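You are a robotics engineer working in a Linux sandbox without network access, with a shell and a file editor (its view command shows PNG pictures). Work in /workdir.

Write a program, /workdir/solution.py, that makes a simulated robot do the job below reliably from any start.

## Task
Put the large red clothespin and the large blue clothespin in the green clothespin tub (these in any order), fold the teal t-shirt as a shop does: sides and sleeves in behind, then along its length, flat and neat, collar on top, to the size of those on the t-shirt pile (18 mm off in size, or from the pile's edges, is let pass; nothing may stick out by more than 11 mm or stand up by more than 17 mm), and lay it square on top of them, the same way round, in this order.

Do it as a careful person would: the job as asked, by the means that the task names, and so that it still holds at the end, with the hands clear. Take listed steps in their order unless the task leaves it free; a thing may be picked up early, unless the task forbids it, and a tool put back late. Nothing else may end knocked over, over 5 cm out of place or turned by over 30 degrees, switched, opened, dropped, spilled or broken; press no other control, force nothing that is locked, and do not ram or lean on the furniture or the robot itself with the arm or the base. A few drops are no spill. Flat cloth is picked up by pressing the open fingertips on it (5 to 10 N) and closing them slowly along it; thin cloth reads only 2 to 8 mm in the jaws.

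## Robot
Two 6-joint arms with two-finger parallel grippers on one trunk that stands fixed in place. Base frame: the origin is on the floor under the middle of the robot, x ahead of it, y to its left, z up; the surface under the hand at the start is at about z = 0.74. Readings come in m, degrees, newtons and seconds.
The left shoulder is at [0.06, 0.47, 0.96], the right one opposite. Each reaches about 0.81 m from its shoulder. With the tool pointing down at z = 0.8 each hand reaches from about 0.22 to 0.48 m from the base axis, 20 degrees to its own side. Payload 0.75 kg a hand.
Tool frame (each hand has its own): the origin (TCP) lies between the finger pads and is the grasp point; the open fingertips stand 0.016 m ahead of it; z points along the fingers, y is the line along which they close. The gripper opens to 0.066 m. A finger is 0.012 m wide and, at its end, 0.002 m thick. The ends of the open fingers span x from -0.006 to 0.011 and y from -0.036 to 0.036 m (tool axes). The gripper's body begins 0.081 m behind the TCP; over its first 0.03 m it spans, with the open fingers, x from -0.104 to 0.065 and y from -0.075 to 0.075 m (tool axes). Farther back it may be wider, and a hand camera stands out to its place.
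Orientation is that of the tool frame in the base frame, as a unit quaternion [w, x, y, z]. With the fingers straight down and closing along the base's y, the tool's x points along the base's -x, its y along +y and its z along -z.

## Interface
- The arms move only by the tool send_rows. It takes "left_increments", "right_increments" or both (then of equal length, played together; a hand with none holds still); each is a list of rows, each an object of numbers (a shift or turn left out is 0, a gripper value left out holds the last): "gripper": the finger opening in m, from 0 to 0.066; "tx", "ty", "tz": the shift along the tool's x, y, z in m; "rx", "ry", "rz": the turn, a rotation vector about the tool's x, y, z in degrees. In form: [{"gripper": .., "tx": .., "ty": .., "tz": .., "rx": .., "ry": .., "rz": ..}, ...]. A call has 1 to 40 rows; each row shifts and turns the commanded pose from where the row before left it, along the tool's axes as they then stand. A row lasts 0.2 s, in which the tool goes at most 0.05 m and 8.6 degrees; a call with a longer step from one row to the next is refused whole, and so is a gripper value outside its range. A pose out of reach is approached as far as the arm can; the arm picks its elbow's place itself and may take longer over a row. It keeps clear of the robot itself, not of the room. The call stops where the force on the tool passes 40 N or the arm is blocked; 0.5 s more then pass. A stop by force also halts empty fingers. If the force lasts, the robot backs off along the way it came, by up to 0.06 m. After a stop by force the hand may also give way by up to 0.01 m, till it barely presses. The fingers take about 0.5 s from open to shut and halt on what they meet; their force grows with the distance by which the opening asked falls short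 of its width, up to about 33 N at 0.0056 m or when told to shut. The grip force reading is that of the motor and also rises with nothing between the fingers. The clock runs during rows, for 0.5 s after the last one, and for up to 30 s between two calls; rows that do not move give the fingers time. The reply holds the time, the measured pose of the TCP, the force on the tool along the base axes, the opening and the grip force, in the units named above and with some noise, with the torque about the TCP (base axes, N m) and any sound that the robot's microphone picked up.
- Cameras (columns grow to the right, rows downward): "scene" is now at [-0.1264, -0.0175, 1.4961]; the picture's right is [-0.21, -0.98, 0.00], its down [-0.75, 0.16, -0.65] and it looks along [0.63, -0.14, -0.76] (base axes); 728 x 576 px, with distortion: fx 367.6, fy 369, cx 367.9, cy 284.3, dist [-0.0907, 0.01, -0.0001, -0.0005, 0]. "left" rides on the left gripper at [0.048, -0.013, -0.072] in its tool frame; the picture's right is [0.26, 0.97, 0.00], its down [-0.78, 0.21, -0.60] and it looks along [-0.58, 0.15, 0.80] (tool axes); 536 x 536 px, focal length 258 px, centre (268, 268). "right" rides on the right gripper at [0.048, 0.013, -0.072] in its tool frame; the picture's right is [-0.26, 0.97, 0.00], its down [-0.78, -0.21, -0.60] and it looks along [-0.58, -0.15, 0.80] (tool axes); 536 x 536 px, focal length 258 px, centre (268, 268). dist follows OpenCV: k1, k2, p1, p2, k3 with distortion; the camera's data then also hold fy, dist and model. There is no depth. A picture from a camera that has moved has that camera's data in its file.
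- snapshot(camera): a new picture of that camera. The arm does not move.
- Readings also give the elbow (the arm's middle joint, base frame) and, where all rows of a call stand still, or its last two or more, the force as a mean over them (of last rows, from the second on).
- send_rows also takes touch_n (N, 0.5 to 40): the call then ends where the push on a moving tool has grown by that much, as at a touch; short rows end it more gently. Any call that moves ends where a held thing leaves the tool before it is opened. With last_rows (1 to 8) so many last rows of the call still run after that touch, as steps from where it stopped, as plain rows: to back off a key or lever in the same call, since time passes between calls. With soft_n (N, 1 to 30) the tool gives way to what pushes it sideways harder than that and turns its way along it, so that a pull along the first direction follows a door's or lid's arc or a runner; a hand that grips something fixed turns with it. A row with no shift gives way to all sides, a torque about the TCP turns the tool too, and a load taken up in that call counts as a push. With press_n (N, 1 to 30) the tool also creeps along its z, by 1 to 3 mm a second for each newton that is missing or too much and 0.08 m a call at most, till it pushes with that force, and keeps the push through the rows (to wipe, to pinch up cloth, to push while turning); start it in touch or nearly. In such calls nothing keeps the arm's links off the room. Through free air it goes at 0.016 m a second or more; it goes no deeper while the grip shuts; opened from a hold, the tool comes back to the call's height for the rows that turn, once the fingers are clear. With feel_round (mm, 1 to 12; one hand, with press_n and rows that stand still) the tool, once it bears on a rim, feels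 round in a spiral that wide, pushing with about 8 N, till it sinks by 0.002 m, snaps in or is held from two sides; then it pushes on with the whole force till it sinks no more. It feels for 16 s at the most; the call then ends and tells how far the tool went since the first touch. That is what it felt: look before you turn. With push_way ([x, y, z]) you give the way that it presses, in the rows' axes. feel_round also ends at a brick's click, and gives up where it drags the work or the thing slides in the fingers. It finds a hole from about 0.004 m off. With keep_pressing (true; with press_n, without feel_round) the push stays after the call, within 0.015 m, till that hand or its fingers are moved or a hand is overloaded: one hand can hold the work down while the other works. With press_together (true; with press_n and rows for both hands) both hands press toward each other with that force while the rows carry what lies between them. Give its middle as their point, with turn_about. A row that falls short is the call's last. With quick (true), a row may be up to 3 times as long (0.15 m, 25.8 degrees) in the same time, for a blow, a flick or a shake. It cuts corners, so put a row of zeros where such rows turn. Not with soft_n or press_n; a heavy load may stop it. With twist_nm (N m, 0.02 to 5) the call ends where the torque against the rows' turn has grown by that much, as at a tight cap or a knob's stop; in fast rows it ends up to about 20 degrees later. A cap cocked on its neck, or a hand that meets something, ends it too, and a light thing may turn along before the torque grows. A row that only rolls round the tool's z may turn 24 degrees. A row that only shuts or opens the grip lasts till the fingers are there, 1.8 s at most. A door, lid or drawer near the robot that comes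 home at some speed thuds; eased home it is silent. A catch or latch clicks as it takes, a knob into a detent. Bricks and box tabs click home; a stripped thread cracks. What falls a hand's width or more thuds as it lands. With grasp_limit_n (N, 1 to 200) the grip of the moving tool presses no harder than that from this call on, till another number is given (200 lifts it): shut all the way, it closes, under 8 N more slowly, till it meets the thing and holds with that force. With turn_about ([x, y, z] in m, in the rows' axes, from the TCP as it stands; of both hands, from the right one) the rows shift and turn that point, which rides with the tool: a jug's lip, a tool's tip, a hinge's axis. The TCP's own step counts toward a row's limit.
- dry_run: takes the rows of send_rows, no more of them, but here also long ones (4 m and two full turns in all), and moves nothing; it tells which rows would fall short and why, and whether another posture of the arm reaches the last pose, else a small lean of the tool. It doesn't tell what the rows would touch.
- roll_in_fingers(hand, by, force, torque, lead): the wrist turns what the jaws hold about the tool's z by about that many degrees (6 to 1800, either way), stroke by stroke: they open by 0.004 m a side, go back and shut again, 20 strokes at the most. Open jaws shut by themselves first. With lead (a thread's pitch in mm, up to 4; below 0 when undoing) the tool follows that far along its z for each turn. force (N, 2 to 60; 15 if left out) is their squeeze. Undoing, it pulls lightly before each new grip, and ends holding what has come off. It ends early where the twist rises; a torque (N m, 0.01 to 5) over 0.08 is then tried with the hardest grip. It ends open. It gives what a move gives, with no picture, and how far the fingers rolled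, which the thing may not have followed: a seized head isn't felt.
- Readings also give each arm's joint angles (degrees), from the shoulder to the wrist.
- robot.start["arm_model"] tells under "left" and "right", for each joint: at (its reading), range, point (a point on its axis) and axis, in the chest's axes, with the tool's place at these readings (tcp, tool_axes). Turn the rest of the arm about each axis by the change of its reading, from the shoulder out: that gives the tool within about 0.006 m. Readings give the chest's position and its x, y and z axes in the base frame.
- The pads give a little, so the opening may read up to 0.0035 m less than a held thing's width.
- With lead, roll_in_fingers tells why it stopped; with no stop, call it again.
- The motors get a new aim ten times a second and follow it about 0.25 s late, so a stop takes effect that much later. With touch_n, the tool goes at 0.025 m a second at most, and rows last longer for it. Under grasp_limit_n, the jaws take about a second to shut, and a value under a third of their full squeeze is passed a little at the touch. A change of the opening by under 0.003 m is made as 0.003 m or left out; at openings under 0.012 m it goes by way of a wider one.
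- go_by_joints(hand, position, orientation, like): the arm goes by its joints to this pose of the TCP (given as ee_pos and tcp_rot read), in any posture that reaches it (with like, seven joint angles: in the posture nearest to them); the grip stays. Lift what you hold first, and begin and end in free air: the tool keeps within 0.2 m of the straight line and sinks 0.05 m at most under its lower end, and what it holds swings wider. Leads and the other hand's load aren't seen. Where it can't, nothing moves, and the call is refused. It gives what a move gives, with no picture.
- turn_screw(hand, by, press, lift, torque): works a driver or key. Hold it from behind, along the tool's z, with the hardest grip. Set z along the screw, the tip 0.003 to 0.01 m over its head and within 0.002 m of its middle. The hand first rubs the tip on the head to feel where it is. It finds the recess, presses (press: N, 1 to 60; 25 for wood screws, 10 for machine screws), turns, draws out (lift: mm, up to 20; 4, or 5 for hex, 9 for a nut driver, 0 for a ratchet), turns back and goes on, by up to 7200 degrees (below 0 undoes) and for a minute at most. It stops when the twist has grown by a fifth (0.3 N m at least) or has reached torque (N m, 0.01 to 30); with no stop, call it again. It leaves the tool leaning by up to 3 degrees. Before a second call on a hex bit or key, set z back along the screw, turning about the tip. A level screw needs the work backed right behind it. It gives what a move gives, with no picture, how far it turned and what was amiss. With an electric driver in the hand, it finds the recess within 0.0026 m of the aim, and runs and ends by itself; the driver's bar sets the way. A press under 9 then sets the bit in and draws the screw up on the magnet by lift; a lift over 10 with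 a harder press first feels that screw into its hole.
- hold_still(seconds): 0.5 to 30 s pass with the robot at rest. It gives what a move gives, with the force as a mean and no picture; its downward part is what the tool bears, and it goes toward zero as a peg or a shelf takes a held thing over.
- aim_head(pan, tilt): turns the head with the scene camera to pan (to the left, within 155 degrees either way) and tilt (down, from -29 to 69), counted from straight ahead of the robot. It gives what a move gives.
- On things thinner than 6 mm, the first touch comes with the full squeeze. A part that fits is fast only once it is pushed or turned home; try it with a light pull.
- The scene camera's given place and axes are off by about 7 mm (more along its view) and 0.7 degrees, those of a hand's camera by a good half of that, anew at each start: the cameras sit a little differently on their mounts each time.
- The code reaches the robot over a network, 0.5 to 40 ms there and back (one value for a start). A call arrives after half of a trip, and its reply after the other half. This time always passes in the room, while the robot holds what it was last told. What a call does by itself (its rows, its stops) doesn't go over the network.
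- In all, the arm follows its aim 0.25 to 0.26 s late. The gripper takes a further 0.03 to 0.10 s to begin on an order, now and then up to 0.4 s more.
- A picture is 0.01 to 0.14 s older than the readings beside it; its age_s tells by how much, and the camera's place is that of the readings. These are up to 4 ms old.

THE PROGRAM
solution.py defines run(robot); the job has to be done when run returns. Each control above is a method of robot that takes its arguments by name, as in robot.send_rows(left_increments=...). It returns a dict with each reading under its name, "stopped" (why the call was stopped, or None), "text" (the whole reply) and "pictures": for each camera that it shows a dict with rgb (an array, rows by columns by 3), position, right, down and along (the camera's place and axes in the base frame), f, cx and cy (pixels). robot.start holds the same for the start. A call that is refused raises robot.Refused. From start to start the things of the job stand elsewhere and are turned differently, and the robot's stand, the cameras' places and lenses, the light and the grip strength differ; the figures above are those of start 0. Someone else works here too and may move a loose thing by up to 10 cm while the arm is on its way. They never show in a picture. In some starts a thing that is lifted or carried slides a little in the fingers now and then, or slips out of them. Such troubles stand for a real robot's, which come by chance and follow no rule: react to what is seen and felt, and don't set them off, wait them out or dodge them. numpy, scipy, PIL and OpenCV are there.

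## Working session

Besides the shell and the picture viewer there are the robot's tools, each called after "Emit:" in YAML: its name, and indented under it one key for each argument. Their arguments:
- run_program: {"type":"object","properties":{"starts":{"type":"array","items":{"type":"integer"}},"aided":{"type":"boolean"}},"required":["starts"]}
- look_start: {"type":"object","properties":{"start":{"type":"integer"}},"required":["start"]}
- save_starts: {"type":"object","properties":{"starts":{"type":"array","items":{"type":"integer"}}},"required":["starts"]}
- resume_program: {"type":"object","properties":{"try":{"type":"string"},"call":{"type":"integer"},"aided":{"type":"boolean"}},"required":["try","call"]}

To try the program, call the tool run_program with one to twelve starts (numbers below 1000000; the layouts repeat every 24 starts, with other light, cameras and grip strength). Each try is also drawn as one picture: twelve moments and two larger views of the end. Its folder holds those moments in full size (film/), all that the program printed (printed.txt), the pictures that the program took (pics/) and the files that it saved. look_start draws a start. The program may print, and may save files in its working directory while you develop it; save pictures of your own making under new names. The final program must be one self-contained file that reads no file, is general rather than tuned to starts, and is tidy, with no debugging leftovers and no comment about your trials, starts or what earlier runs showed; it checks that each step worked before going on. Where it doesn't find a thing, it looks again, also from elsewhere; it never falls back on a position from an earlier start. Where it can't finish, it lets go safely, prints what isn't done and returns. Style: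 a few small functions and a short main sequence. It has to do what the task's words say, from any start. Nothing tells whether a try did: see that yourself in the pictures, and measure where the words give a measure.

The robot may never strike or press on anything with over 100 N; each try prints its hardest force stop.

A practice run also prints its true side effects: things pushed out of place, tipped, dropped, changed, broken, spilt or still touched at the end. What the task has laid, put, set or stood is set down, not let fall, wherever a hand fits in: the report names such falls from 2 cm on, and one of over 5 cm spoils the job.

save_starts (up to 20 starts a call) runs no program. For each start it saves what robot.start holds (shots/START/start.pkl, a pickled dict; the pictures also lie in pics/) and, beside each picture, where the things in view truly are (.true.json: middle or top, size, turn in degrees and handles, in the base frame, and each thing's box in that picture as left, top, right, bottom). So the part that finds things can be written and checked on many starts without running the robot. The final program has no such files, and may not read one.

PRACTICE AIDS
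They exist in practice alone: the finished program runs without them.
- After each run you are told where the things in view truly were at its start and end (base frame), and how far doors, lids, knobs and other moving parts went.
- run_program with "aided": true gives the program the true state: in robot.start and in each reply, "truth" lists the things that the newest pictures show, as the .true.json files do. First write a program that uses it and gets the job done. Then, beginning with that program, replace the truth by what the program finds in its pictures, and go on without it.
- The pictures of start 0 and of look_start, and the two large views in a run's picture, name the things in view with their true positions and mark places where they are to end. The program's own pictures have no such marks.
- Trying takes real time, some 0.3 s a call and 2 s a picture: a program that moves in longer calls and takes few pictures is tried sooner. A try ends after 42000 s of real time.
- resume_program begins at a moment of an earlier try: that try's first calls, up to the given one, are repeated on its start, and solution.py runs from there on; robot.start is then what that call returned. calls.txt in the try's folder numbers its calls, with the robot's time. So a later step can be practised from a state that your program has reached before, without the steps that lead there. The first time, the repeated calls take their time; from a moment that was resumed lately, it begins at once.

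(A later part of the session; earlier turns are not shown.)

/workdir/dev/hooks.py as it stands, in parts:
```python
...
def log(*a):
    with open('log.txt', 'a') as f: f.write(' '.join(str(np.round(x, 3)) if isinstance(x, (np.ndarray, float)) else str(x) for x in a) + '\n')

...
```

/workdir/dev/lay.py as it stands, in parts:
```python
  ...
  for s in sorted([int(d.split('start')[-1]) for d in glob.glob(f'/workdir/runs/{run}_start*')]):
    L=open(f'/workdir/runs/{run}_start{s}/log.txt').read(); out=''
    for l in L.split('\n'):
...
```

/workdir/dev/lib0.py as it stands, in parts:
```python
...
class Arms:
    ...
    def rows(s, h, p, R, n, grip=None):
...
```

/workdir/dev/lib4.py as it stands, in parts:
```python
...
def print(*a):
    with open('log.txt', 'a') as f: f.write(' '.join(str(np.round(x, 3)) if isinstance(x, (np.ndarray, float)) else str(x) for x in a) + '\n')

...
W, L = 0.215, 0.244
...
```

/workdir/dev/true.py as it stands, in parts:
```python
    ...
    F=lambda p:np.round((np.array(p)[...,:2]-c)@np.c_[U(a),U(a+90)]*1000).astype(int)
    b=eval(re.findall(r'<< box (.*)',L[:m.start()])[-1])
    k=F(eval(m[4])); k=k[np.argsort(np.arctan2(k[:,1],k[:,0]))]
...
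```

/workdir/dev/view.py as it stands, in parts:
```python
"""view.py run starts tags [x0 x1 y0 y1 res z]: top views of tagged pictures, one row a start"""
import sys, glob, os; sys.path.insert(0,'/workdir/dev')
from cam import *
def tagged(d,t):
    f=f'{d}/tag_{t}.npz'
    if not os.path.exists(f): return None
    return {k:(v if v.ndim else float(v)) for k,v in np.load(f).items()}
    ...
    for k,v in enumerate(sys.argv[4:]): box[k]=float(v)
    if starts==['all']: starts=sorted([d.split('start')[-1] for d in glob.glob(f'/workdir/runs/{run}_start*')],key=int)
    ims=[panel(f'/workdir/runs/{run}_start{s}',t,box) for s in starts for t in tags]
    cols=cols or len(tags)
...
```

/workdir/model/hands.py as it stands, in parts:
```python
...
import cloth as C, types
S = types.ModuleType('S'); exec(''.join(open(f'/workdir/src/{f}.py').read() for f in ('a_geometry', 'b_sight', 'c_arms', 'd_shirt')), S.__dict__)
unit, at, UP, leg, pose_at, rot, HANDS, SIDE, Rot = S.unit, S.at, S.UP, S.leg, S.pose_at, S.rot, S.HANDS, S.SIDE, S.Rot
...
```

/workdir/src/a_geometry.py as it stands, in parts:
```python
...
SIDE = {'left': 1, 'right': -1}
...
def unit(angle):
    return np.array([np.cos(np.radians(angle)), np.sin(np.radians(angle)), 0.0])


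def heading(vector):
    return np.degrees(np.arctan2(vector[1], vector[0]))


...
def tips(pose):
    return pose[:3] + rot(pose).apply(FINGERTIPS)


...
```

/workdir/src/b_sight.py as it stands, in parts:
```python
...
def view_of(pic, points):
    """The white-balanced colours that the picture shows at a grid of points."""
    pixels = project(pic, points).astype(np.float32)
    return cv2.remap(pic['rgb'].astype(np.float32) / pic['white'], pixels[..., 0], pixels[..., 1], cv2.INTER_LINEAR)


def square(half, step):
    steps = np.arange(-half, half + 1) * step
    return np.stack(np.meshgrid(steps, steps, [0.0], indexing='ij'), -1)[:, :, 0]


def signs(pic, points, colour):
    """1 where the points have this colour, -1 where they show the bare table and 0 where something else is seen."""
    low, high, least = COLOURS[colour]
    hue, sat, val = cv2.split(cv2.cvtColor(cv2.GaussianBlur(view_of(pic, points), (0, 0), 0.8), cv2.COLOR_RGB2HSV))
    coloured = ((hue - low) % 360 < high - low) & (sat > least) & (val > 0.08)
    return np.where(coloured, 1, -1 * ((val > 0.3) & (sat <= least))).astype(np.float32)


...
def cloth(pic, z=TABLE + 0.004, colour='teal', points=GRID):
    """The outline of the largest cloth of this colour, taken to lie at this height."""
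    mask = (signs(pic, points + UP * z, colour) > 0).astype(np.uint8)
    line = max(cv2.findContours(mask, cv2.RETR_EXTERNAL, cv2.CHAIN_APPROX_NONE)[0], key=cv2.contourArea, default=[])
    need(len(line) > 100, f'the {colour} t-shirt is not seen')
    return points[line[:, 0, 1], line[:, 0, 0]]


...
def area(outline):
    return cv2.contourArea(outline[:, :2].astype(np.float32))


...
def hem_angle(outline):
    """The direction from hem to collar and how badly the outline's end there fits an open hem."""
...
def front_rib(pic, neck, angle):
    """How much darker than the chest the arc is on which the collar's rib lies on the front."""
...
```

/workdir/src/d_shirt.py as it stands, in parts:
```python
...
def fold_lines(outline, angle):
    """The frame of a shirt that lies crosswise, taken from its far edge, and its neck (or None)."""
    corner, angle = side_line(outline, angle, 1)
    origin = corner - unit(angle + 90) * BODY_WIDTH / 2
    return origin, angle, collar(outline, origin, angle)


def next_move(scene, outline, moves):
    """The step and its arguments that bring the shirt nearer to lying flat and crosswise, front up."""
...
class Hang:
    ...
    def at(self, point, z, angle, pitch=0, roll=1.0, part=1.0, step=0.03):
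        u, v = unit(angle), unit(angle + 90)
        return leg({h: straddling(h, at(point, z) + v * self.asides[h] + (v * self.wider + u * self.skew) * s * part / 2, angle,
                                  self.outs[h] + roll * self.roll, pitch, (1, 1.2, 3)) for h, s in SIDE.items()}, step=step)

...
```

View /tmp/m.png

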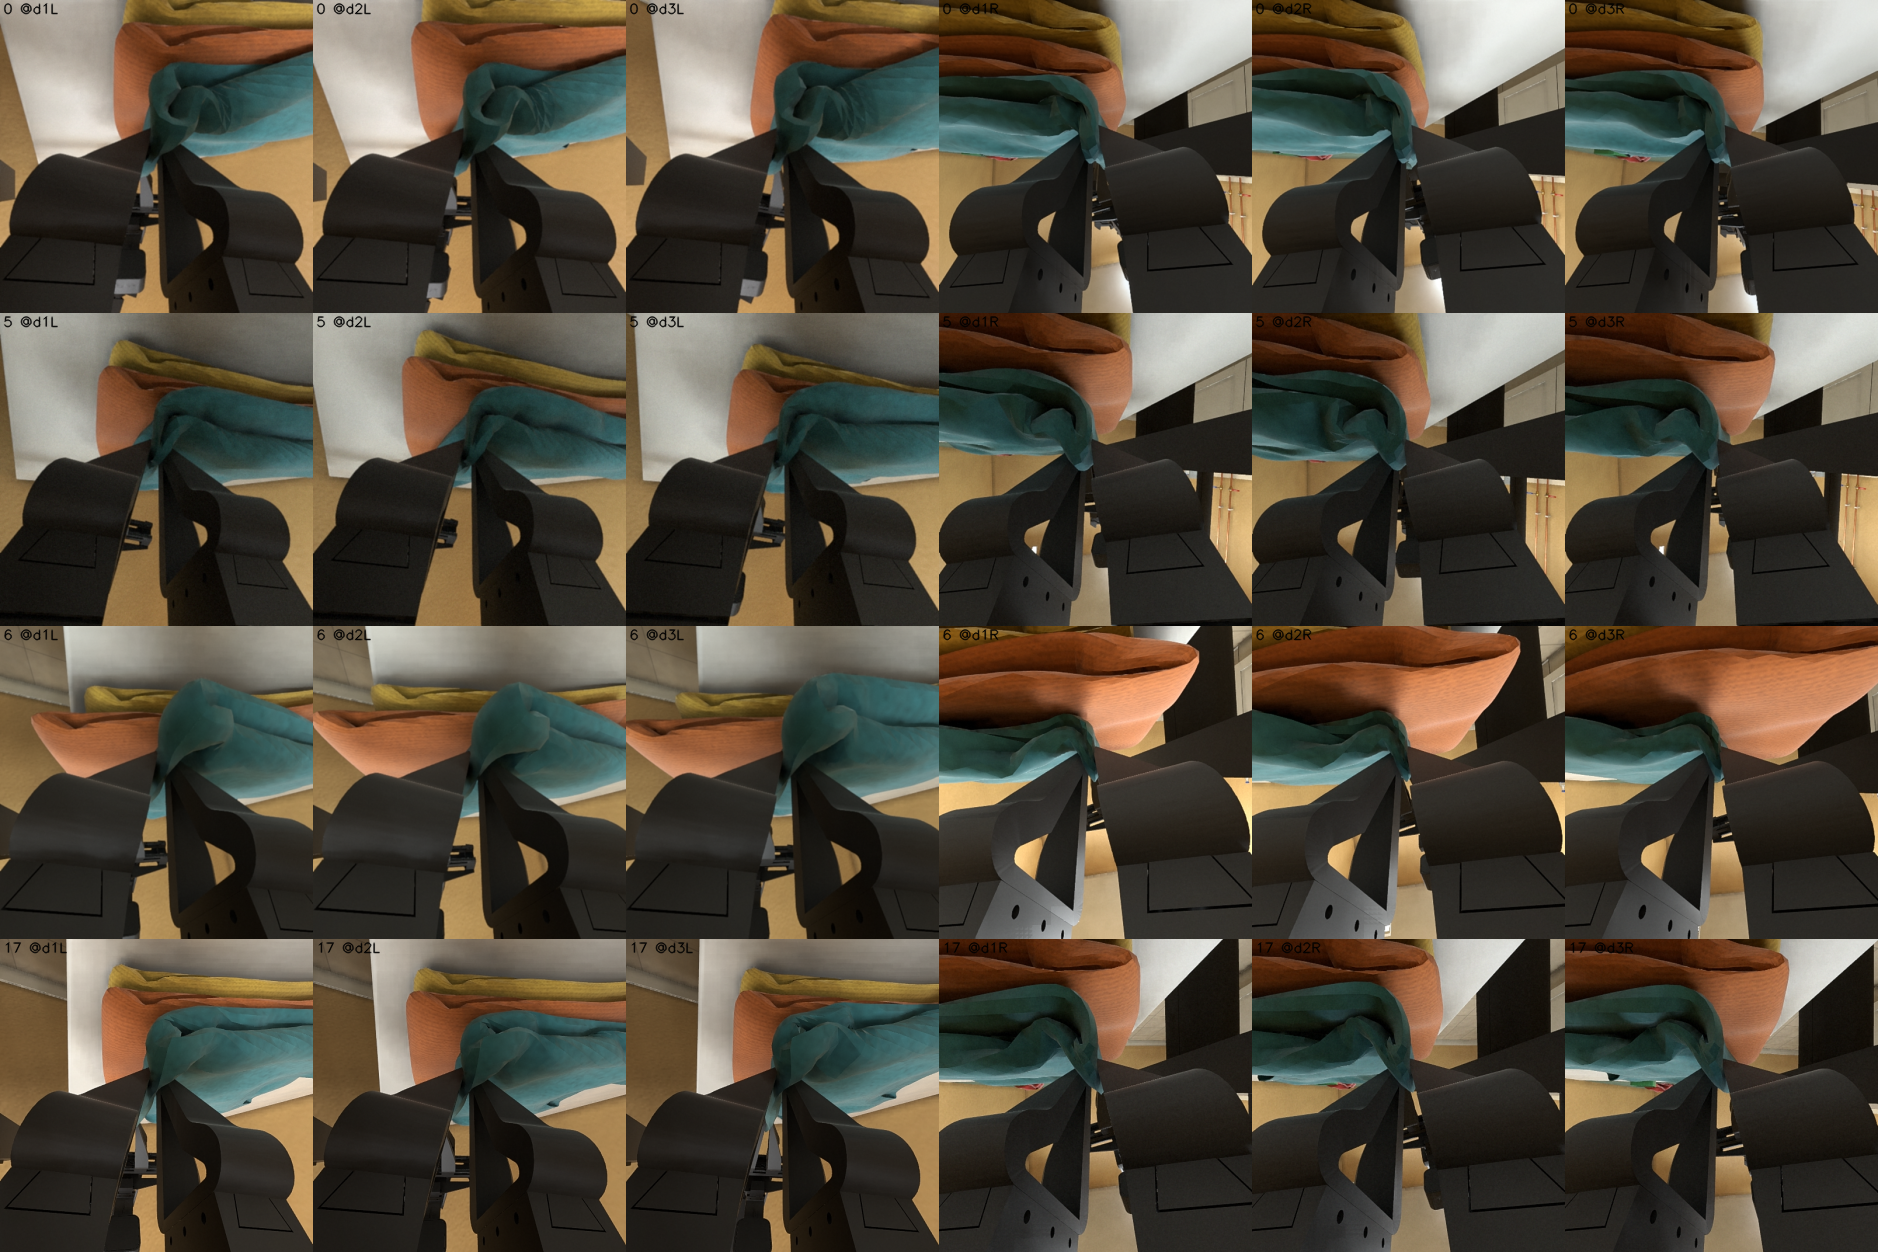

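```bash
cd /workdir && cat > /tmp/q10.py <<'E'
import sys,re,glob,os; sys.path.insert(0,'/workdir/dev')
from view import *
import types
S=types.ModuleType('S'); exec(''.join(open(f'/workdir/src/{f}.py').read() for f in ('a_geometry','b_sight','c_arms','d_shirt')),S.__dict__)
run='028'; U=lambda a:S.unit(a); ims=[]; rows=[]
for s in sorted([int(d.split('start')[-1]) for d in glob.glob(f'/workdir/runs/{run}_start*')]):
    d=f'/workdir/runs/{run}_start{s}'; L=open(d+'/log.txt').read()
    for tag,end in (('d0',None),('d1',None),('d2',None),('d3',None),('pulled','end2'),('pulledb','end2b')):
        h=re.search(rf'HANDS {tag} (.*)',L)
        if not h: continue
        H=eval(h[1]); c,yaw=eval(re.findall(r'<< box (.*)',L[:h.start()])[-1]); c=np.array(c); u,v=U(yaw),U(yaw+90)
        out=[]; e={}
        for hand,sd in S.SIDE.items():
            p=tagged(d,tag+hand[0].upper()); tp=S.tips(np.array(H[hand][1]))
            g=S.square(70,0.001); pts=S.at(c,0.771)+u*(-0.11)+v*sd*0.07-g[...,:1]*u-g[...,1:2]*v
            sg=S.signs(p,pts,'orange')
            if tag in('d1','pulled') : 
                im=np.clip(S.view_of(p,pts)*250,0,255).astype(np.uint8)[:,:,::-1].copy(); im[sg>0]=im[sg>0]//2+np.array([0,0,120],np.uint8)
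                cv2.putText(im,f'{s} {tag} {hand[0]}',(2,11),0,0.4,(255,0,0),1,cv2.LINE_AA); ims.append(im)
            P=(pts-c)[sg>0]; band=abs(P@v*sd-0.06)<0.02
            edge=np.percentile(P[band]@u,0.5) if band.sum()>30 else np.nan
            e[hand]=(tp-c)@u-edge
            out.append(f"{hand[0]} cam {np.round(np.r_[(p['position']-c)@u,(p['position']-c)@v,p['position'][2]-0.771]*1000).astype(int)} tip {(tp-c)@u*1000:5.0f} edge {edge*1000:5.0f}")
        m=re.search(rf'snap scene {end or tag} own=(\[\[.*?\]\]) neck=(\[.*?\]) open=\S+ top=(\S+) (\[\[.*?\]\])?',L)
        P=eval(re.search(rf'PILE {end or tag} (.*)',L)[1]); c2=np.array(P['orange'][0][:2]); a=P['orange'][1]+90
        F=lambda p:np.round((np.array(p)[...,:2]-c2)@np.c_[U(a)[:2],U(a+90)[:2]]*1000).astype(int)
        tr=''
        if end:
            k=F(eval(m[4])); k=k[np.argsort(np.arctan2(k[:,1],k[:,0]))]; tr=f'true near L {k[3,0]} R {k[0,0]} skew {k[3,0]-k[0,0]}'; rows.append([e['left']*1000,e['right']*1000,k[3,0],k[0,0],F(eval(m[2]))[1]])
        print(s,tag,*out,f"| in {e['left']*1000:4.0f}{e['right']*1000:4.0f} skew {(e['left']-e['right'])*1000:4.0f} neck {F(eval(m[2]))[1]}",tr)
cols=12
while len(ims)%cols: ims.append(np.zeros_like(ims[0]))
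cv2.imwrite('/tmp/m.png',np.vstack([np.hstack(ims[k:k+cols]) for k in range(0,len(ims),cols)]))
R=np.array(rows); R=R[~np.isnan(R).any(1)&(R[:,2]<-50)]
for x,y in ((R[:,0],R[:,2]),(R[:,1],R[:,3]),(R[:,0]-R[:,1],R[:,2]-R[:,3])):
    f=np.polyfit(x,y,1); print(f,np.std(y),np.std(y-np.polyval(f,x)))
E
python3 /tmp/q10.py
```

```text
0 d0 l cam [-102  150   61] tip   -83 edge  -109 r cam [-105 -152   57] tip   -89 edge  -105 | in   26  16 skew   10 neck -3 
0 d1 l cam [-105  152   66] tip   -84 edge  -110 r cam [-103 -155   57] tip   -88 edge  -105 | in   26  17 skew    9 neck -1 
0 d2 l cam [-97 152  67] tip   -77 edge  -109 r cam [-113 -154   58] tip   -97 edge  -105 | in   32   8 skew   24 neck -19 
0 d3 l cam [-107  150   69] tip   -90 edge  -110 r cam [ -98 -154   61] tip   -80 edge  -106 | in   20  26 skew   -6 neck 12 
0 pulled l cam [-106  153   62] tip   -86 edge  -109 r cam [-105 -160   58] tip   -90 edge  -105 | in   23  15 skew    7 neck -1 true near L -111 R -114 skew 3
0 pulledb l cam [-109  157   62] tip   -87 edge  -108 r cam [-112 -153   58] tip   -96 edge  -105 | in   21   9 skew   12 neck -6 true near L -108 R -120 skew 12
1 d0 l cam [-110  146   81] tip   -88 edge  -107 r cam [-110 -143   56] tip   -90 edge  -112 | in   19  22 skew   -4 neck 14 
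1 d1 l cam [-110  149   82] tip   -90 edge  -106 r cam [-110 -144   55] tip   -90 edge  -112 | in   16  22 skew   -6 neck 23 
1 d2 l cam [-104  148   82] tip   -84 edge  -106 r cam [-120 -145   56] tip   -99 edge  -113 | in   22  14 skew    9 neck 4 
1 d3 l cam [-116  149   82] tip   -95 edge  -106 r cam [-100 -144   52] tip   -81 edge  -113 | in   11  32 skew  -21 neck 39 
1 pulled l cam [-111  135   78] tip   -91 edge  -107 r cam [-111 -166   50] tip   -91 edge  -114 | in   16  23 skew   -7 neck -3 true near L -125 R -111 skew -14
1 pulledb l cam [-110  144   67] tip   -92 edge  -104 r cam [-111 -153   57] tip   -93 edge  -110 | in   12  17 skew   -5 neck -4 true near L -122 R -118 skew -4
3 d0 l cam [-110  149   65] tip   -87 edge  -116 r cam [-107 -144   63] tip   -92 edge  -122 | in   29  30 skew   -2 neck -10 
3 d1 l cam [-111  149   71] tip   -87 edge  -116 r cam [-107 -146   63] tip   -92 edge  -122 | in   29  30 skew   -1 neck -8 
3 d2 l cam [-105  149   70] tip   -81 edge  -115 r cam [-112 -147   60] tip   -99 edge  -122 | in   34  23 skew   11 neck -30 
3 d3 l cam [-115  149   70] tip   -91 edge  -117 r cam [ -97 -146   58] tip   -82 edge  -123 | in   25  41 skew  -15 neck 4 
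3 pulled l cam [-115  138   63] tip   -92 edge  -118 r cam [-108 -164   58] tip   -97 edge  -123 | in   26  26 skew   -0 neck -29 true near L -101 R -116 skew 15
4 d0 l cam [-106  141   77] tip   -84 edge  -101 r cam [-106 -154   57] tip   -87 edge   -89 | in   17   2 skew   16 neck 12 
4 d1 l cam [-107  145   76] tip   -84 edge  -101 r cam [-104 -156   58] tip   -86 edge   -88 | in   17   2 skew   15 neck 21 
4 d2 l cam [-99 144  77] tip   -76 edge  -101 r cam [-114 -157   59] tip   -96 edge   -85 | in   25 -11 skew   36 neck 14 
4 d3 l cam [-115  146   77] tip   -91 edge  -102 r cam [ -99 -157   60] tip   -78 edge   -90 | in   11  12 skew   -2 neck 49 
4 pulled l cam [-111  145   75] tip   -88 edge  -102 r cam [-108 -162   57] tip   -90 edge   -89 | in   14  -1 skew   15 neck 29 true near L -116 R -129 skew 13
4 pulledb l cam [-111  142   75] tip   -87 edge   -97 r cam [-108 -161   62] tip   -89 edge   -84 | in   10  -5 skew   15 neck 10 true near L -125 R -137 skew 12
5 d0 l cam [-102  152   70] tip   -79 edge  -118 r cam [-105 -152   52] tip   -87 edge  -114 | in   39  27 skew   12 neck -28 
5 d1 l cam [-103  155   70] tip   -81 edge  -119 r cam [-105 -155   51] tip   -87 edge  -114 | in   38  27 skew   11 neck -26 
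5 d2 l cam [-98 154  72] tip   -76 edge  -118 r cam [-117 -153   52] tip   -97 edge  -114 | in   42  17 skew   25 neck -43 
5 d3 l cam [-108  155   70] tip   -85 edge  -119 r cam [ -97 -154   47] tip   -79 edge  -113 | in   34  34 skew    0 neck -5 
5 pulled l cam [-114  156   68] tip   -91 edge  -129 r cam [-115 -159   46] tip   -97 edge  -122 | in   38  25 skew   12 neck -18 true near L -98 R -106 skew 8
5 pulledb l cam [-118  156   67] tip   -95 edge  -127 r cam [-119 -156   53] tip   -99 edge  -118 | in   32  19 skew   13 neck -15 true near L -102 R -117 skew 15
6 d0 l cam [-111  149   65] tip   -83 edge  -136 r cam [-113 -158   43] tip   -99 edge  -135 | in   53  36 skew   18 neck -27 
6 d1 l cam [-113  154   67] tip   -87 edge  -165 r cam [-114 -160   43] tip  -101 edge  -158 | in   78  58 skew   20 neck -25 
6 d2 l cam [-107  154   68] tip   -82 edge  -177 r cam [-122 -158   49] tip  -109 edge  -171 | in   95  62 skew   32 neck -41 
6 d3 l cam [-118  153   67] tip   -91 edge  -180 r cam [-109 -160   51] tip   -93 edge  -179 | in   89  86 skew    3 neck -13 
6 pulled l cam [-112  133   56] tip   -85 edge  -170 r cam [-111 -186   40] tip   -99 edge  -180 | in   85  81 skew    4 neck -78 true near L 70 R 2 skew 68
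10 d0 l cam [-111  152   76] tip   -82 edge  -108 r cam [-107 -148   65] tip   -91 edge  -105 | in   26  14 skew   12 neck -17 
10 d1 l cam [-110  155   76] tip   -81 edge  -108 r cam [-107 -150   66] tip   -91 edge  -105 | in   27  14 skew   13 neck -17 
10 d2 l cam [-104  154   77] tip   -76 edge  -108 r cam [-110 -150   66] tip   -98 edge  -105 | in   32   7 skew   25 neck -25 
10 d3 l cam [-115  154   77] tip   -86 edge  -108 r cam [ -97 -150   66] tip   -82 edge  -105 | in   22  23 skew   -2 neck 4 
10 pulled l cam [-115  143   73] tip   -88 edge  -108 r cam [-110 -168   62] tip   -98 edge  -105 | in   20   7 skew   13 neck -29 true near L -101 R -125 skew 24
10 pulledb l cam [-115  153   69] tip   -88 edge  -110 r cam [-105 -154   63] tip   -94 edge  -108 | in   22  14 skew    8 neck 0 true near L -101 R -127 skew 26
16 d0 l cam [-113  135   87] tip   -88 edge  -118 r cam [-108 -133   56] tip   -90 edge  -127 | in   30  37 skew   -7 neck -4 
16 d1 l cam [-113  138   88] tip   -89 edge  -119 r cam [-110 -135   55] tip   -92 edge  -127 | in   30  35 skew   -6 neck -2 
16 d2 l cam [-108  138   89] tip   -84 edge  -119 r cam [-118 -136   55] tip  -100 edge  -128 | in   35  28 skew    7 neck -17 
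16 d3 l cam [-118  139   89] tip   -92 edge  -119 r cam [-100 -134   49] tip   -83 edge  -127 | in   27  44 skew  -17 neck 14 
17 d0 l cam [-104  149   81] tip   -81 edge  -118 r cam [-105 -138   56] tip   -91 edge  -117 | in   37  26 skew   11 neck -19 
17 d1 l cam [-108  151   83] tip   -85 edge  -118 r cam [-106 -140   56] tip   -91 edge  -118 | in   34  27 skew    7 neck -14 
17 d2 l cam [-102  151   81] tip   -80 edge  -119 r cam [-112 -140   57] tip   -98 edge  -118 | in   39  20 skew   18 neck -20 
17 d3 l cam [-112  151   81] tip   -89 edge  -119 r cam [ -99 -141   59] tip   -83 edge  -118 | in   30  35 skew   -5 neck 11 
17 pulled l cam [-117  152   80] tip   -94 edge  -123 r cam [-110 -146   53] tip   -97 edge  -121 | in   29  24 skew    5 neck -13 true near L -93 R -110 skew 17
17 pulledb l cam [-122  149   80] tip  -100 edge  -120 r cam [-118 -143   62] tip  -104 edge  -120 | in   20  16 skew    4 neck -10 true near L -104 R -118 skew 14
23 d0 l cam [-108  150   74] tip   -84 edge  -113 r cam [-110 -149   62] tip   -91 edge  -109 | in   29  18 skew   11 neck 27 
23 d1 l cam [-107  155   80] tip   -82 edge  -113 r cam [-109 -152   61] tip   -91 edge  -109 | in   31  18 skew   13 neck 32 
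23 d2 l cam [-101  155   79] tip   -77 edge  -113 r cam [-119 -151   64] tip  -100 edge  -109 | in   36   9 skew   28 neck 13 
23 d3 l cam [-113  154   80] tip   -90 edge  -114 r cam [-100 -150   58] tip   -83 edge  -109 | in   24  26 skew   -2 neck 50 
23 pulled l cam [-119  156   76] tip   -94 edge  -116 r cam [-115 -157   58] tip  -100 edge  -109 | in   22   9 skew   14 neck 19 true near L -112 R -110 skew -2
23 pulledb l cam [-116  158   71] tip   -92 edge  -111 r cam [-113 -156   56] tip   -97 edge  -105 | in   19   8 skew   11 neck -4 true near L -114 R -126 skew 12
[   1.09490604 -132.323578  ] 9.701317207243331 5.709699449672292
[   0.73217901 -128.9340442 ] 8.201354901613648 4.78360880418621
[0.7326914  4.37743355] 10.188010382579886 8.81765147906954
```

```bash
cd /workdir && COLS=10 python3 dev/view.py 028 3,4,6,16,7,15 layout4,layout5,layout6,layout7,layout8,layout9,layout10,layout11,layout12,layout13 0.15 0.85 -0.4 0.4 0.0043
```

```text
(no output)
```

View /tmp/m.png

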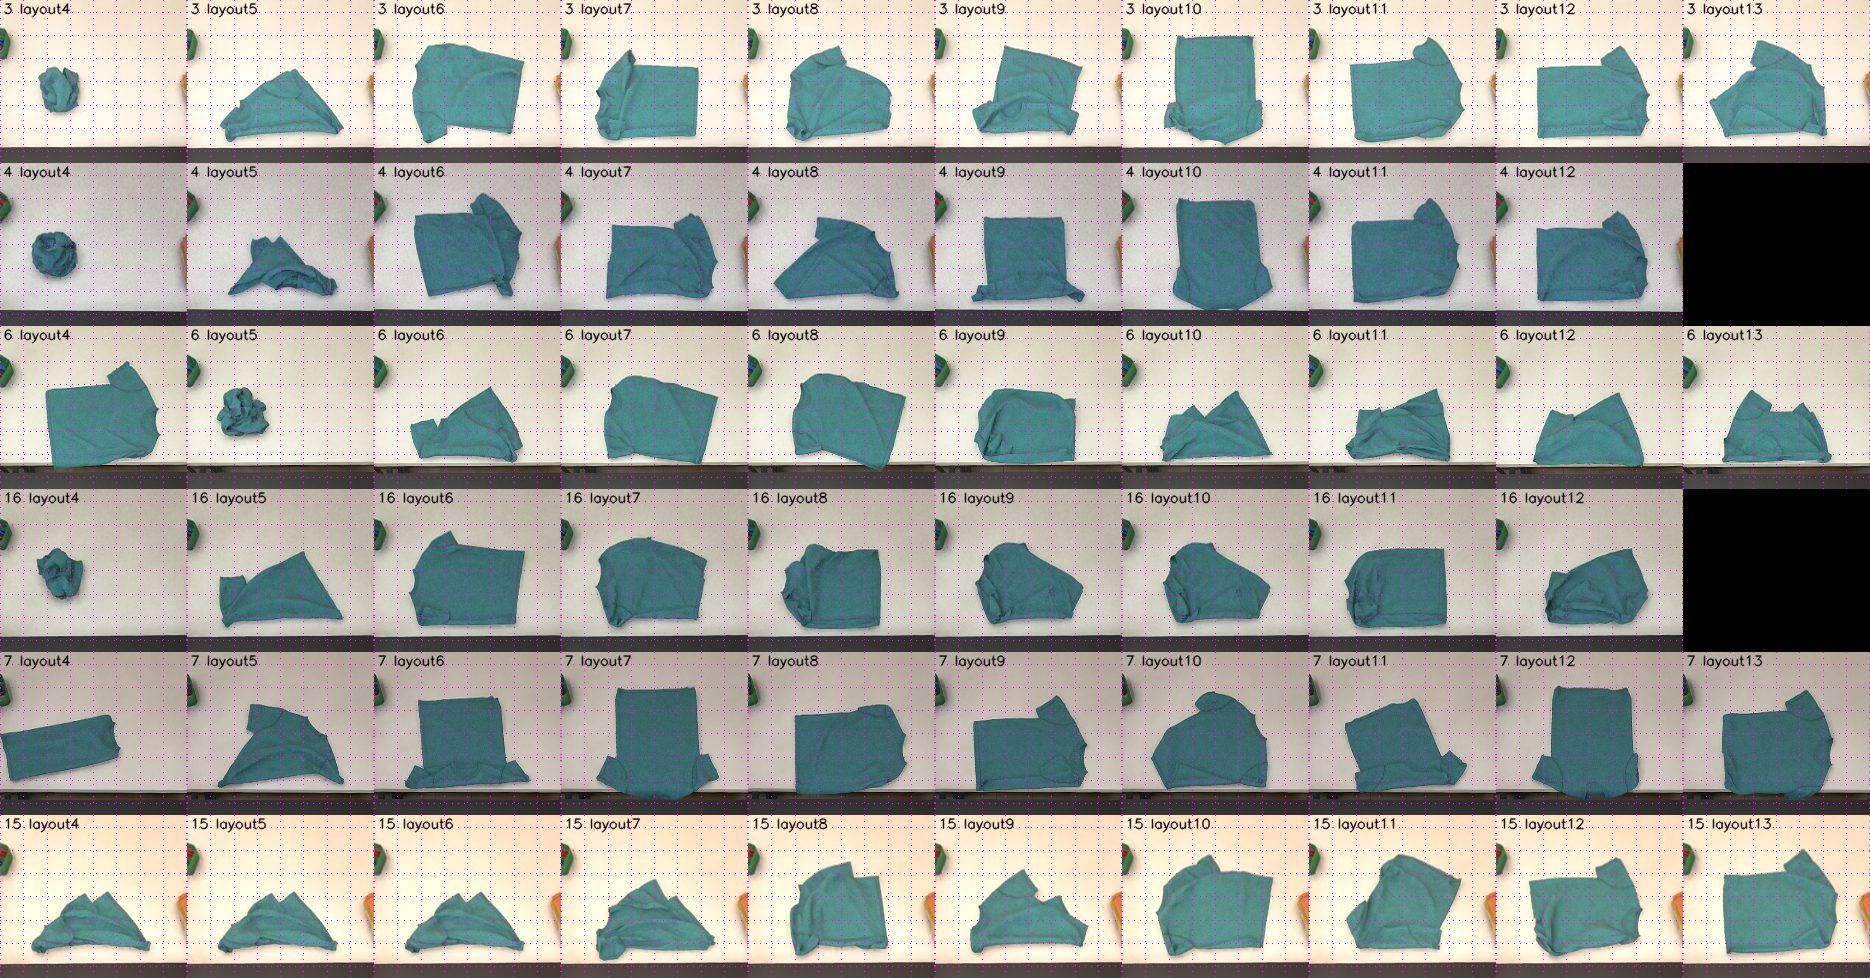

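```bash
cd /workdir && cat /tmp/ds.py; cat > /tmp/q11.py <<'E'
import sys,re,glob,os; sys.path.insert(0,'/workdir/dev')
from view import *
import types
S=types.ModuleType('S'); exec(''.join(open(f'/workdir/src/{f}.py').read() for f in ('a_geometry','b_sight','c_arms','d_shirt')),S.__dict__)
run=sys.argv[1]
for s in sorted([int(d.split('start')[-1]) for d in glob.glob(f'/workdir/runs/{run}_start*')]):
    d=f'/workdir/runs/{run}_start{s}'; L=open(d+'/log.txt').read()
    for m in re.finditer(r'snap scene (layout\d+) own=(\[\[.*?\]\]) neck=(\[.*?\]) open=(\S+)',L):
        own=np.array(eval(m[2])); neck=np.array(eval(m[3])); hem=own[:2].mean(0); ax=S.heading(neck-hem)
        face=np.cross((own[1]-own[0])[:2],(neck-hem)[:2])
        p=tagged(d,m[1]); o=S.cloth(p); a,mis=S.hem_angle(o); mv=S.next_move(p,o,[1])
        rib=''
        if abs(a+90)<30:
            try:
                og,an,nk=S.fold_lines(o,a); rib=f'rib {S.front_rib(p,nk,an):.3f} v {(nk-og)@S.unit(an+90):.3f}' if nk is not None else 'no neck'
            except S.Miss: pass
        print(s,m[1],f'open {m[4]} axis {ax:5.0f} face {face:6.3f} | hem {a} mis {mis*1000:.1f} size {S.area(o):.3f}',mv and (mv[0].__name__,*mv[1:]),rib)
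    print()
E
python3 /tmp/q11.py 028 2>&1 | grep -v Deprec | grep -v "face="
```

```text
import sys,re,glob,pickle; sys.path[:0]=['/workdir','/workdir/dev']
import numpy as np, solution as S, cv2
from view import tagged
D=[]
for run in ('022','023','024','025','026','027'):
  for d in sorted(glob.glob(f'/workdir/runs/{run}_start*')):
    L=open(d+'/log.txt').read(); prev=None
    for m in re.finditer(r'snap scene (layout\d+) own=(\[\[.*?\]\]) neck=(\[.*?\]) open=(\S+)',L):
        own,neck=np.array(eval(m[2])),np.array(eval(m[3]))
        if prev is not None and abs(own-prev).max()<0.003: continue
        prev=own; p=tagged(d,m[1])
        if 'white' not in p: continue
        try: o=S.cloth(p)
        except S.Miss: continue
        a,mis=S.hem_angle(o); x,y=own[:,0],own[:,1]; sign=np.sum(x*np.roll(y,-1)-y*np.roll(x,-1))/2
        D.append(dict(d=d,tag=m[1],o=o,a=a,mis=mis,own=own,neck=neck,open=float(m[4]),sign=sign,size=S.area(o)))
pickle.dump(D,open('/tmp/ds.pkl','wb')); print(len(D))
0 layout0 open 0.22 axis   -10 face -0.000 | hem -24 mis 25.1 size 0.039 ('spread',) 
0 layout1 open 0.63 axis  -166 face  0.051 | hem -171 mis 2.5 size 0.109 ('lay_by_hem', -171) 
0 layout2 open 0.9 axis   180 face  0.141 | hem -180 mis 3.7 size 0.162 ('lay_by_side', -180, -1) 
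0 layout3 open 0.9 axis   -86 face  0.140 | hem -84 mis 4.9 size 0.162 None rib 0.078 v -0.012
0 layout4 open 0.13 axis   -38 face  0.008 | hem -33 mis 51.5 size 0.025 ('spread',) 
0 layout5 open 0.7 axis   176 face -0.068 | hem -180 mis 3.4 size 0.123 ('lay_by_hem', -180) 
0 layout6 open 0.91 axis  -177 face -0.140 | hem -177 mis 2.6 size 0.163 ('lay_by_side', -177, -1) 
0 layout7 open 0.84 axis   -92 face -0.142 | hem -93 mis 3.3 size 0.153 ('lay_by_side', -93, 1) rib 0.014 v -0.021
0 layout8 open 0.82 axis   -96 face  0.134 | hem -93 mis 7.6 size 0.148 None rib 0.058 v -0.012

1 layout0 open 0.22 axis     9 face -0.000 | hem -3 mis 24.0 size 0.041 ('spread',) 
1 layout1 open 0.63 axis  -162 face  0.050 | hem -171 mis 3.1 size 0.114 ('lay_by_hem', -171) 
1 layout2 open 0.88 axis  -173 face  0.145 | hem -180 mis 5.4 size 0.165 ('lay_by_side', -180, -1) 
1 layout3 open 0.91 axis   -84 face  0.152 | hem -84 mis 6.4 size 0.171 None rib 0.090 v -0.011
1 layout4 open 0.15 axis   -19 face  0.006 | hem -15 mis 43.5 size 0.032 ('spread',) 
1 layout5 open 0.68 axis   175 face -0.061 | hem -180 mis 4.2 size 0.127 ('lay_by_hem', -180) 
1 layout6 open 0.9 axis   178 face -0.140 | hem -180 mis 3.1 size 0.167 ('lay_by_side', -180, -1) 
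1 layout7 open 0.86 axis   -89 face -0.143 | hem -87 mis 5.3 size 0.162 ('lay_by_side', -87, 1) rib 0.015 v -0.005
1 layout8 open 0.8 axis   -94 face  0.121 | hem -90 mis 7.2 size 0.153 None rib 0.075 v -0.026

3 layout0 open 0.22 axis    -7 face -0.000 | hem -15 mis 25.3 size 0.037 ('spread',) 
3 layout1 open 0.65 axis  -161 face  0.056 | hem -168 mis 3.1 size 0.112 ('lay_by_hem', -168) 
3 layout2 open 0.89 axis   178 face  0.136 | hem -183 mis 3.7 size 0.159 ('lay_by_side', -183, -1) 
3 layout3 open 0.9 axis   -82 face  0.140 | hem -78 mis 5.3 size 0.160 None rib 0.077 v 0.008
3 layout4 open 0.14 axis   -73 face  0.007 | hem -78 mis 53.0 size 0.025 ('spread',) no neck
3 layout5 open 0.53 axis    99 face -0.096 | hem -228 mis 12.5 size 0.089 ('turn_over',) 
3 layout6 open 0.85 axis    80 face  0.129 | hem 81 mis 5.1 size 0.152 ('turn_over',) 
3 layout7 open 0.72 axis    91 face -0.108 | hem 87 mis 12.7 size 0.129 ('turn_over',) 
3 layout8 open 0.72 axis    83 face  0.012 | hem -96 mis 11.4 size 0.127 ('turn_over',) no neck
3 layout9 open 0.71 axis   152 face -0.093 | hem -195 mis 2.5 size 0.122 ('lay_by_hem', -195) 
3 layout10 open 0.87 axis   179 face -0.143 | hem -180 mis 3.2 size 0.153 ('lay_by_side', -180, -1) 
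3 layout11 open 0.88 axis   -87 face -0.148 | hem -87 mis 3.0 size 0.156 ('lay_by_side', -87, 1) rib 0.010 v -0.004
3 layout12 open 0.82 axis   -95 face  0.119 | hem -90 mis 11.3 size 0.144 ('turn_over',) rib 0.063 v -0.024
3 layout13 open 0.76 axis   -72 face -0.014 | hem -207 mis 15.8 size 0.135 ('turn_over',) 

4 layout0 open 0.22 axis     7 face -0.000 | hem -9 mis 25.3 size 0.039 ('spread',) 
4 layout1 open 0.64 axis  -171 face  0.049 | hem -174 mis 2.7 size 0.111 ('lay_by_hem', -174) 
4 layout2 open 0.94 axis  -179 face  0.147 | hem -183 mis 3.8 size 0.169 ('lay_by_side', -183, -1) 
4 layout3 open 0.92 axis   -85 face  0.147 | hem -84 mis 5.5 size 0.168 None rib 0.089 v 0.006
4 layout4 open 0.16 axis     8 face  0.008 | hem -27 mis 53.9 size 0.029 ('spread',) 
4 layout5 open 0.34 axis  -119 face -0.045 | hem -216 mis 16.4 size 0.058 ('turn_over',) 
4 layout6 open 0.8 axis   -84 face  0.130 | hem -78 mis 5.6 size 0.145 ('lay_by_side', -78, 1) no neck
4 layout7 open 0.74 axis   -95 face -0.118 | hem -96 mis 11.2 size 0.134 ('turn_over',) rib 0.048 v -0.027
4 layout8 open 0.67 axis   -70 face -0.022 | hem -201 mis 16.0 size 0.121 ('turn_over',) 
4 layout9 open 0.71 axis  -171 face -0.078 | hem -180 mis 3.1 size 0.125 ('lay_by_hem', -180) 
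4 layout10 open 0.89 axis  -176 face -0.141 | hem -180 mis 4.1 size 0.162 ('lay_by_side', -180, -1) 
4 layout11 open 0.84 axis   -86 face -0.139 | hem -87 mis 4.1 size 0.153 ('lay_by_side', -87, 1) no neck
4 layout12 open 0.81 axis   -94 face  0.126 | hem -90 mis 8.0 size 0.146 None rib 0.089 v -0.021

5 layout0 open 0.22 axis    15 face -0.000 | hem 3 mis 25.0 size 0.040 ('spread',) 
5 layout1 open 0.64 axis  -158 face  0.049 | hem -168 mis 2.5 size 0.115 ('lay_by_hem', -168) 
5 layout2 open 0.92 axis  -179 face  0.136 | hem -183 mis 3.7 size 0.168 ('lay_by_side', -183, -1) 
5 layout3 open 0.91 axis   -83 face  0.149 | hem -84 mis 3.0 size 0.168 None rib 0.081 v -0.009
5 layout4 open 0.14 axis   -45 face  0.006 | hem -210 mis 51.3 size 0.027 ('spread',) 
5 layout5 open 0.43 axis   -72 face -0.025 | hem -204 mis 18.1 size 0.075 ('turn_over',) 
5 layout6 open 0.83 axis   -86 face  0.130 | hem -84 mis 4.2 size 0.152 None rib 0.063 v 0.024

6 layout0 open 0.22 axis     9 face -0.000 | hem -6 mis 25.9 size 0.039 ('spread',) 
6 layout1 open 0.62 axis  -176 face  0.049 | hem -174 mis 2.7 size 0.107 ('lay_by_hem', -174) 
6 layout2 open 0.94 axis   179 face  0.137 | hem -180 mis 2.5 size 0.169 ('lay_by_side', -180, -1) 
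6 layout3 open 0.94 axis   179 face  0.138 | hem -180 mis 2.2 size 0.169 ('lay_by_side', -180, -1) 
6 layout4 open 0.89 axis   -87 face  0.154 | hem -84 mis 2.5 size 0.158 None rib 0.085 v -0.002
6 layout5 open 0.19 axis    10 face  0.004 | hem -225 mis 45.6 size 0.032 ('spread',) 
6 layout6 open 0.54 axis   102 face -0.080 | hem -240 mis 12.6 size 0.091 ('turn_over',) 
6 layout7 open 0.8 axis    76 face  0.114 | hem 75 mis 9.4 size 0.141 ('turn_over',) 
6 layout8 open 0.82 axis    71 face  0.133 | hem 75 mis 3.7 size 0.144 ('turn_over',) 
6 layout9 open 0.66 axis    86 face -0.090 | hem -105 mis 15.9 size 0.121 ('turn_over',) no neck
6 layout10 open 0.51 axis   108 face -0.019 | hem 3 mis 18.2 size 0.087 ('turn_over',) 
6 layout11 open 0.53 axis   103 face  0.047 | hem -165 mis 17.2 size 0.091 ('turn_over',) 
6 layout12 open 0.58 axis   108 face -0.052 | hem -249 mis 12.0 size 0.101 ('turn_over',) 
6 layout13 open 0.56 axis   100 face  0.065 | hem -111 mis 15.0 size 0.096 ('turn_over',) no neck

7 layout0 open 0.22 axis   -18 face -0.000 | hem -33 mis 23.8 size 0.040 ('spread',) 
7 layout1 open 0.67 axis  -165 face  0.070 | hem -165 mis 3.6 size 0.119 ('lay_by_hem', -165) 
7 layout2 open 0.96 axis   179 face  0.145 | hem -180 mis 4.5 size 0.179 ('lay_by_side', -180, -1) 
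7 layout3 open 0.9 axis   -90 face  0.149 | hem -87 mis 5.1 size 0.165 None rib 0.087 v -0.005
7 layout4 open 0.51 axis   -79 face  0.033 | hem 12 mis 26.4 size 0.094 ('turn_over',) 
7 layout5 open 0.62 axis   -67 face -0.052 | hem -195 mis 16.5 size 0.108 ('turn_over',) 
7 layout6 open 0.79 axis  -172 face -0.094 | hem -177 mis 4.2 size 0.143 ('lay_by_hem', -177) 
7 layout7 open 0.96 axis  -177 face -0.143 | hem -177 mis 4.3 size 0.177 ('lay_by_side', -177, -1) 
7 layout8 open 0.83 axis   -88 face -0.142 | hem -90 mis 2.8 size 0.154 ('lay_by_side', -90, 1) rib 0.010 v 0.003
7 layout9 open 0.81 axis   -93 face  0.124 | hem -87 mis 10.7 size 0.147 ('turn_over',) rib 0.068 v -0.024
7 layout10 open 0.81 axis   -69 face -0.016 | hem -270 mis 16.4 size 0.148 ('turn_over',) 
7 layout11 open 0.74 axis  -142 face  0.078 | hem -159 mis 4.5 size 0.133 ('lay_by_hem', -159) 
7 layout12 open 0.9 axis  -179 face  0.132 | hem -180 mis 3.7 size 0.168 ('lay_by_side', -180, -1) 
7 layout13 open 0.88 axis   -90 face  0.136 | hem -87 mis 4.8 size 0.166 None rib 0.095 v -0.009

10 layout0 open 0.22 axis     9 face -0.000 | hem -6 mis 24.3 size 0.039 ('spread',) 
10 layout1 open 0.66 axis  -161 face  0.059 | hem -171 mis 3.1 size 0.118 ('lay_by_hem', -171) 
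10 layout2 open 0.9 axis  -176 face  0.143 | hem -180 mis 4.0 size 0.165 ('lay_by_side', -180, -1) 
10 layout3 open 0.89 axis   -89 face  0.141 | hem -90 mis 5.3 size 0.165 None rib 0.092 v -0.002
10 layout4 open 0.14 axis   -52 face  0.004 | hem -51 mis 52.5 size 0.026 ('spread',) 
10 layout5 open 0.14 axis   -48 face  0.003 | hem -42 mis 55.1 size 0.026 ('spread',) 
10 layout6 open 0.61 axis    73 face -0.052 | hem -162 mis 17.0 size 0.107 ('turn_over',) 
10 layout7 open 0.78 axis   175 face -0.096 | hem -183 mis 3.7 size 0.141 ('lay_by_hem', -183) 
10 layout8 open 0.94 axis   180 face -0.153 | hem -180 mis 3.7 size 0.171 ('lay_by_side', -180, -1) 
10 layout9 open 0.91 axis   -89 face -0.158 | hem -90 mis 3.0 size 0.166 ('lay_by_side', -90, 1) rib 0.011 v -0.007
10 layout10 open 0.84 axis   -95 face  0.137 | hem -93 mis 6.0 size 0.153 None rib 0.070 v -0.002

15 layout0 open 0.22 axis   -29 face -0.000 | hem -45 mis 24.1 size 0.038 ('spread',) 
15 layout1 open 0.17 axis    19 face  0.001 | hem -51 mis 46.9 size 0.028 ('spread',) 
15 layout2 open 0.54 axis    96 face  0.062 | hem -228 mis 14.7 size 0.096 ('turn_over',) 
15 layout3 open 0.47 axis   108 face -0.060 | hem -270 mis 15.0 size 0.082 ('turn_over',) 
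15 layout4 open 0.42 axis   101 face  0.053 | hem -141 mis 19.2 size 0.072 ('turn_over',) 
15 layout5 open 0.42 axis   100 face  0.053 | hem -141 mis 18.7 size 0.072 ('turn_over',) 
15 layout6 open 0.42 axis   100 face  0.053 | hem -138 mis 18.6 size 0.072 ('turn_over',) 
15 layout7 open 0.55 axis    85 face  0.032 | hem -132 mis 13.9 size 0.098 ('turn_over',) 
15 layout8 open 0.67 axis    80 face  0.061 | hem -264 mis 12.5 size 0.120 ('spread',) 
15 layout9 open 0.55 axis    94 face -0.051 | hem -138 mis 15.1 size 0.098 ('turn_over',) 
15 layout10 open 0.82 axis    83 face -0.114 | hem 81 mis 7.2 size 0.151 ('turn_over',) 
15 layout11 open 0.73 axis   139 face  0.092 | hem -204 mis 7.7 size 0.131 ('lay_by_side', -204, -1) 
15 layout12 open 0.76 axis   -97 face  0.104 | hem -81 mis 7.6 size 0.139 ('lay_by_side', -81, 1) no neck
15 layout13 open 0.89 axis   -87 face -0.142 | hem -87 mis 3.9 size 0.161 ('lay_by_side', -87, 1) rib 0.029 v 0.011
15 layout14 open 0.84 axis   -92 face  0.131 | hem -90 mis 5.6 size 0.153 ('lay_by_side', -90, 1) no neck
15 layout15 open 0.82 axis   -90 face -0.117 | hem -93 mis 3.9 size 0.150 ('lay_by_side', -93, 1) rib 0.010 v 0.022

16 layout0 open 0.22 axis    15 face -0.001 | hem 0 mis 26.2 size 0.038 ('spread',) 
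16 layout1 open 0.65 axis  -161 face  0.056 | hem -168 mis 3.8 size 0.111 ('lay_by_hem', -168) 
16 layout2 open 0.93 axis   180 face  0.144 | hem -180 mis 2.8 size 0.161 ('lay_by_side', -180, -1) 
16 layout3 open 0.91 axis   -86 face  0.147 | hem -84 mis 3.8 size 0.158 None rib 0.088 v 0.016
16 layout4 open 0.15 axis    14 face  0.000 | hem -63 mis 45.4 size 0.028 ('spread',) no neck
16 layout5 open 0.59 axis   106 face  0.131 | hem -237 mis 12.5 size 0.102 ('turn_over',) 
16 layout6 open 0.86 axis    87 face -0.127 | hem 84 mis 6.2 size 0.152 ('turn_over',) 
16 layout7 open 0.79 axis    80 face  0.084 | hem -87 mis 11.9 size 0.139 ('turn_over',) no neck
16 layout8 open 0.71 axis    85 face -0.104 | hem -270 mis 4.0 size 0.129 ('turn_over',) 
16 layout9 open 0.64 axis    77 face  0.007 | hem -99 mis 16.5 size 0.111 ('turn_over',) no neck
16 layout10 open 0.63 axis    77 face  0.007 | hem -96 mis 15.4 size 0.111 ('turn_over',) no neck
16 layout11 open 0.76 axis    90 face -0.093 | hem -267 mis 3.5 size 0.133 ('turn_over',) 
16 layout12 open 0.61 axis   119 face  0.056 | hem 0 mis 18.1 size 0.107 ('turn_over',) 

17 layout0 open 0.22 axis   -16 face -0.000 | hem -30 mis 24.6 size 0.039 ('spread',) 
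17 layout1 open 0.64 axis  -173 face  0.043 | hem -174 mis 2.7 size 0.112 ('lay_by_hem', -174) 
17 layout2 open 0.93 axis   178 face  0.141 | hem -180 mis 2.3 size 0.173 ('lay_by_side', -180, -1) 
17 layout3 open 0.91 axis   -89 face  0.148 | hem -87 mis 3.3 size 0.166 None rib 0.092 v -0.000
17 layout4 open 0.14 axis   -17 face  0.006 | hem -141 mis 50.5 size 0.028 ('spread',) 
17 layout5 open 0.15 axis    -2 face  0.006 | hem -117 mis 45.8 size 0.028 ('spread',) no neck
17 layout6 open 0.33 axis   -86 face -0.020 | hem -216 mis 15.4 size 0.053 ('turn_over',) 
17 layout7 open 0.75 axis     7 face  0.112 | hem 0 mis 6.7 size 0.135 ('lay_by_hem', 0) 
17 layout8 open 0.8 axis  -170 face -0.130 | hem -177 mis 7.9 size 0.142 ('lay_by_side', -177, -1) 
17 layout9 open 0.9 axis   -88 face -0.143 | hem -87 mis 3.3 size 0.161 ('lay_by_side', -87, 1) rib 0.011 v 0.007
17 layout10 open 0.85 axis   -94 face  0.134 | hem -90 mis 7.2 size 0.151 None rib 0.067 v -0.014

23 layout0 open 0.22 axis   -20 face -0.000 | hem -36 mis 25.4 size 0.038 ('spread',) 
23 layout1 open 0.65 axis  -159 face  0.054 | hem -168 mis 2.6 size 0.111 ('lay_by_hem', -168) 
23 layout2 open 0.91 axis   178 face  0.151 | hem -183 mis 2.1 size 0.163 ('lay_by_side', -183, -1) 
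23 layout3 open 0.89 axis   -87 face  0.146 | hem -84 mis 3.5 size 0.155 None rib 0.090 v -0.001
23 layout4 open 0.16 axis    10 face  0.004 | hem -3 mis 47.9 size 0.030 ('spread',) 
23 layout5 open 0.6 axis    73 face -0.053 | hem -150 mis 17.5 size 0.104 ('turn_over',) 
23 layout6 open 0.78 axis   180 face -0.093 | hem -180 mis 4.0 size 0.136 ('lay_by_hem', -180) 
23 layout7 open 0.93 axis  -179 face -0.142 | hem -180 mis 3.7 size 0.164 ('lay_by_side', -180, -1) 
23 layout8 open 0.88 axis   -88 face -0.149 | hem -90 mis 3.3 size 0.155 ('lay_by_side', -90, 1) rib 0.005 v 0.002
23 layout9 open 0.86 axis   -93 face  0.148 | hem -90 mis 4.3 size 0.153 None rib 0.087 v 0.006
```

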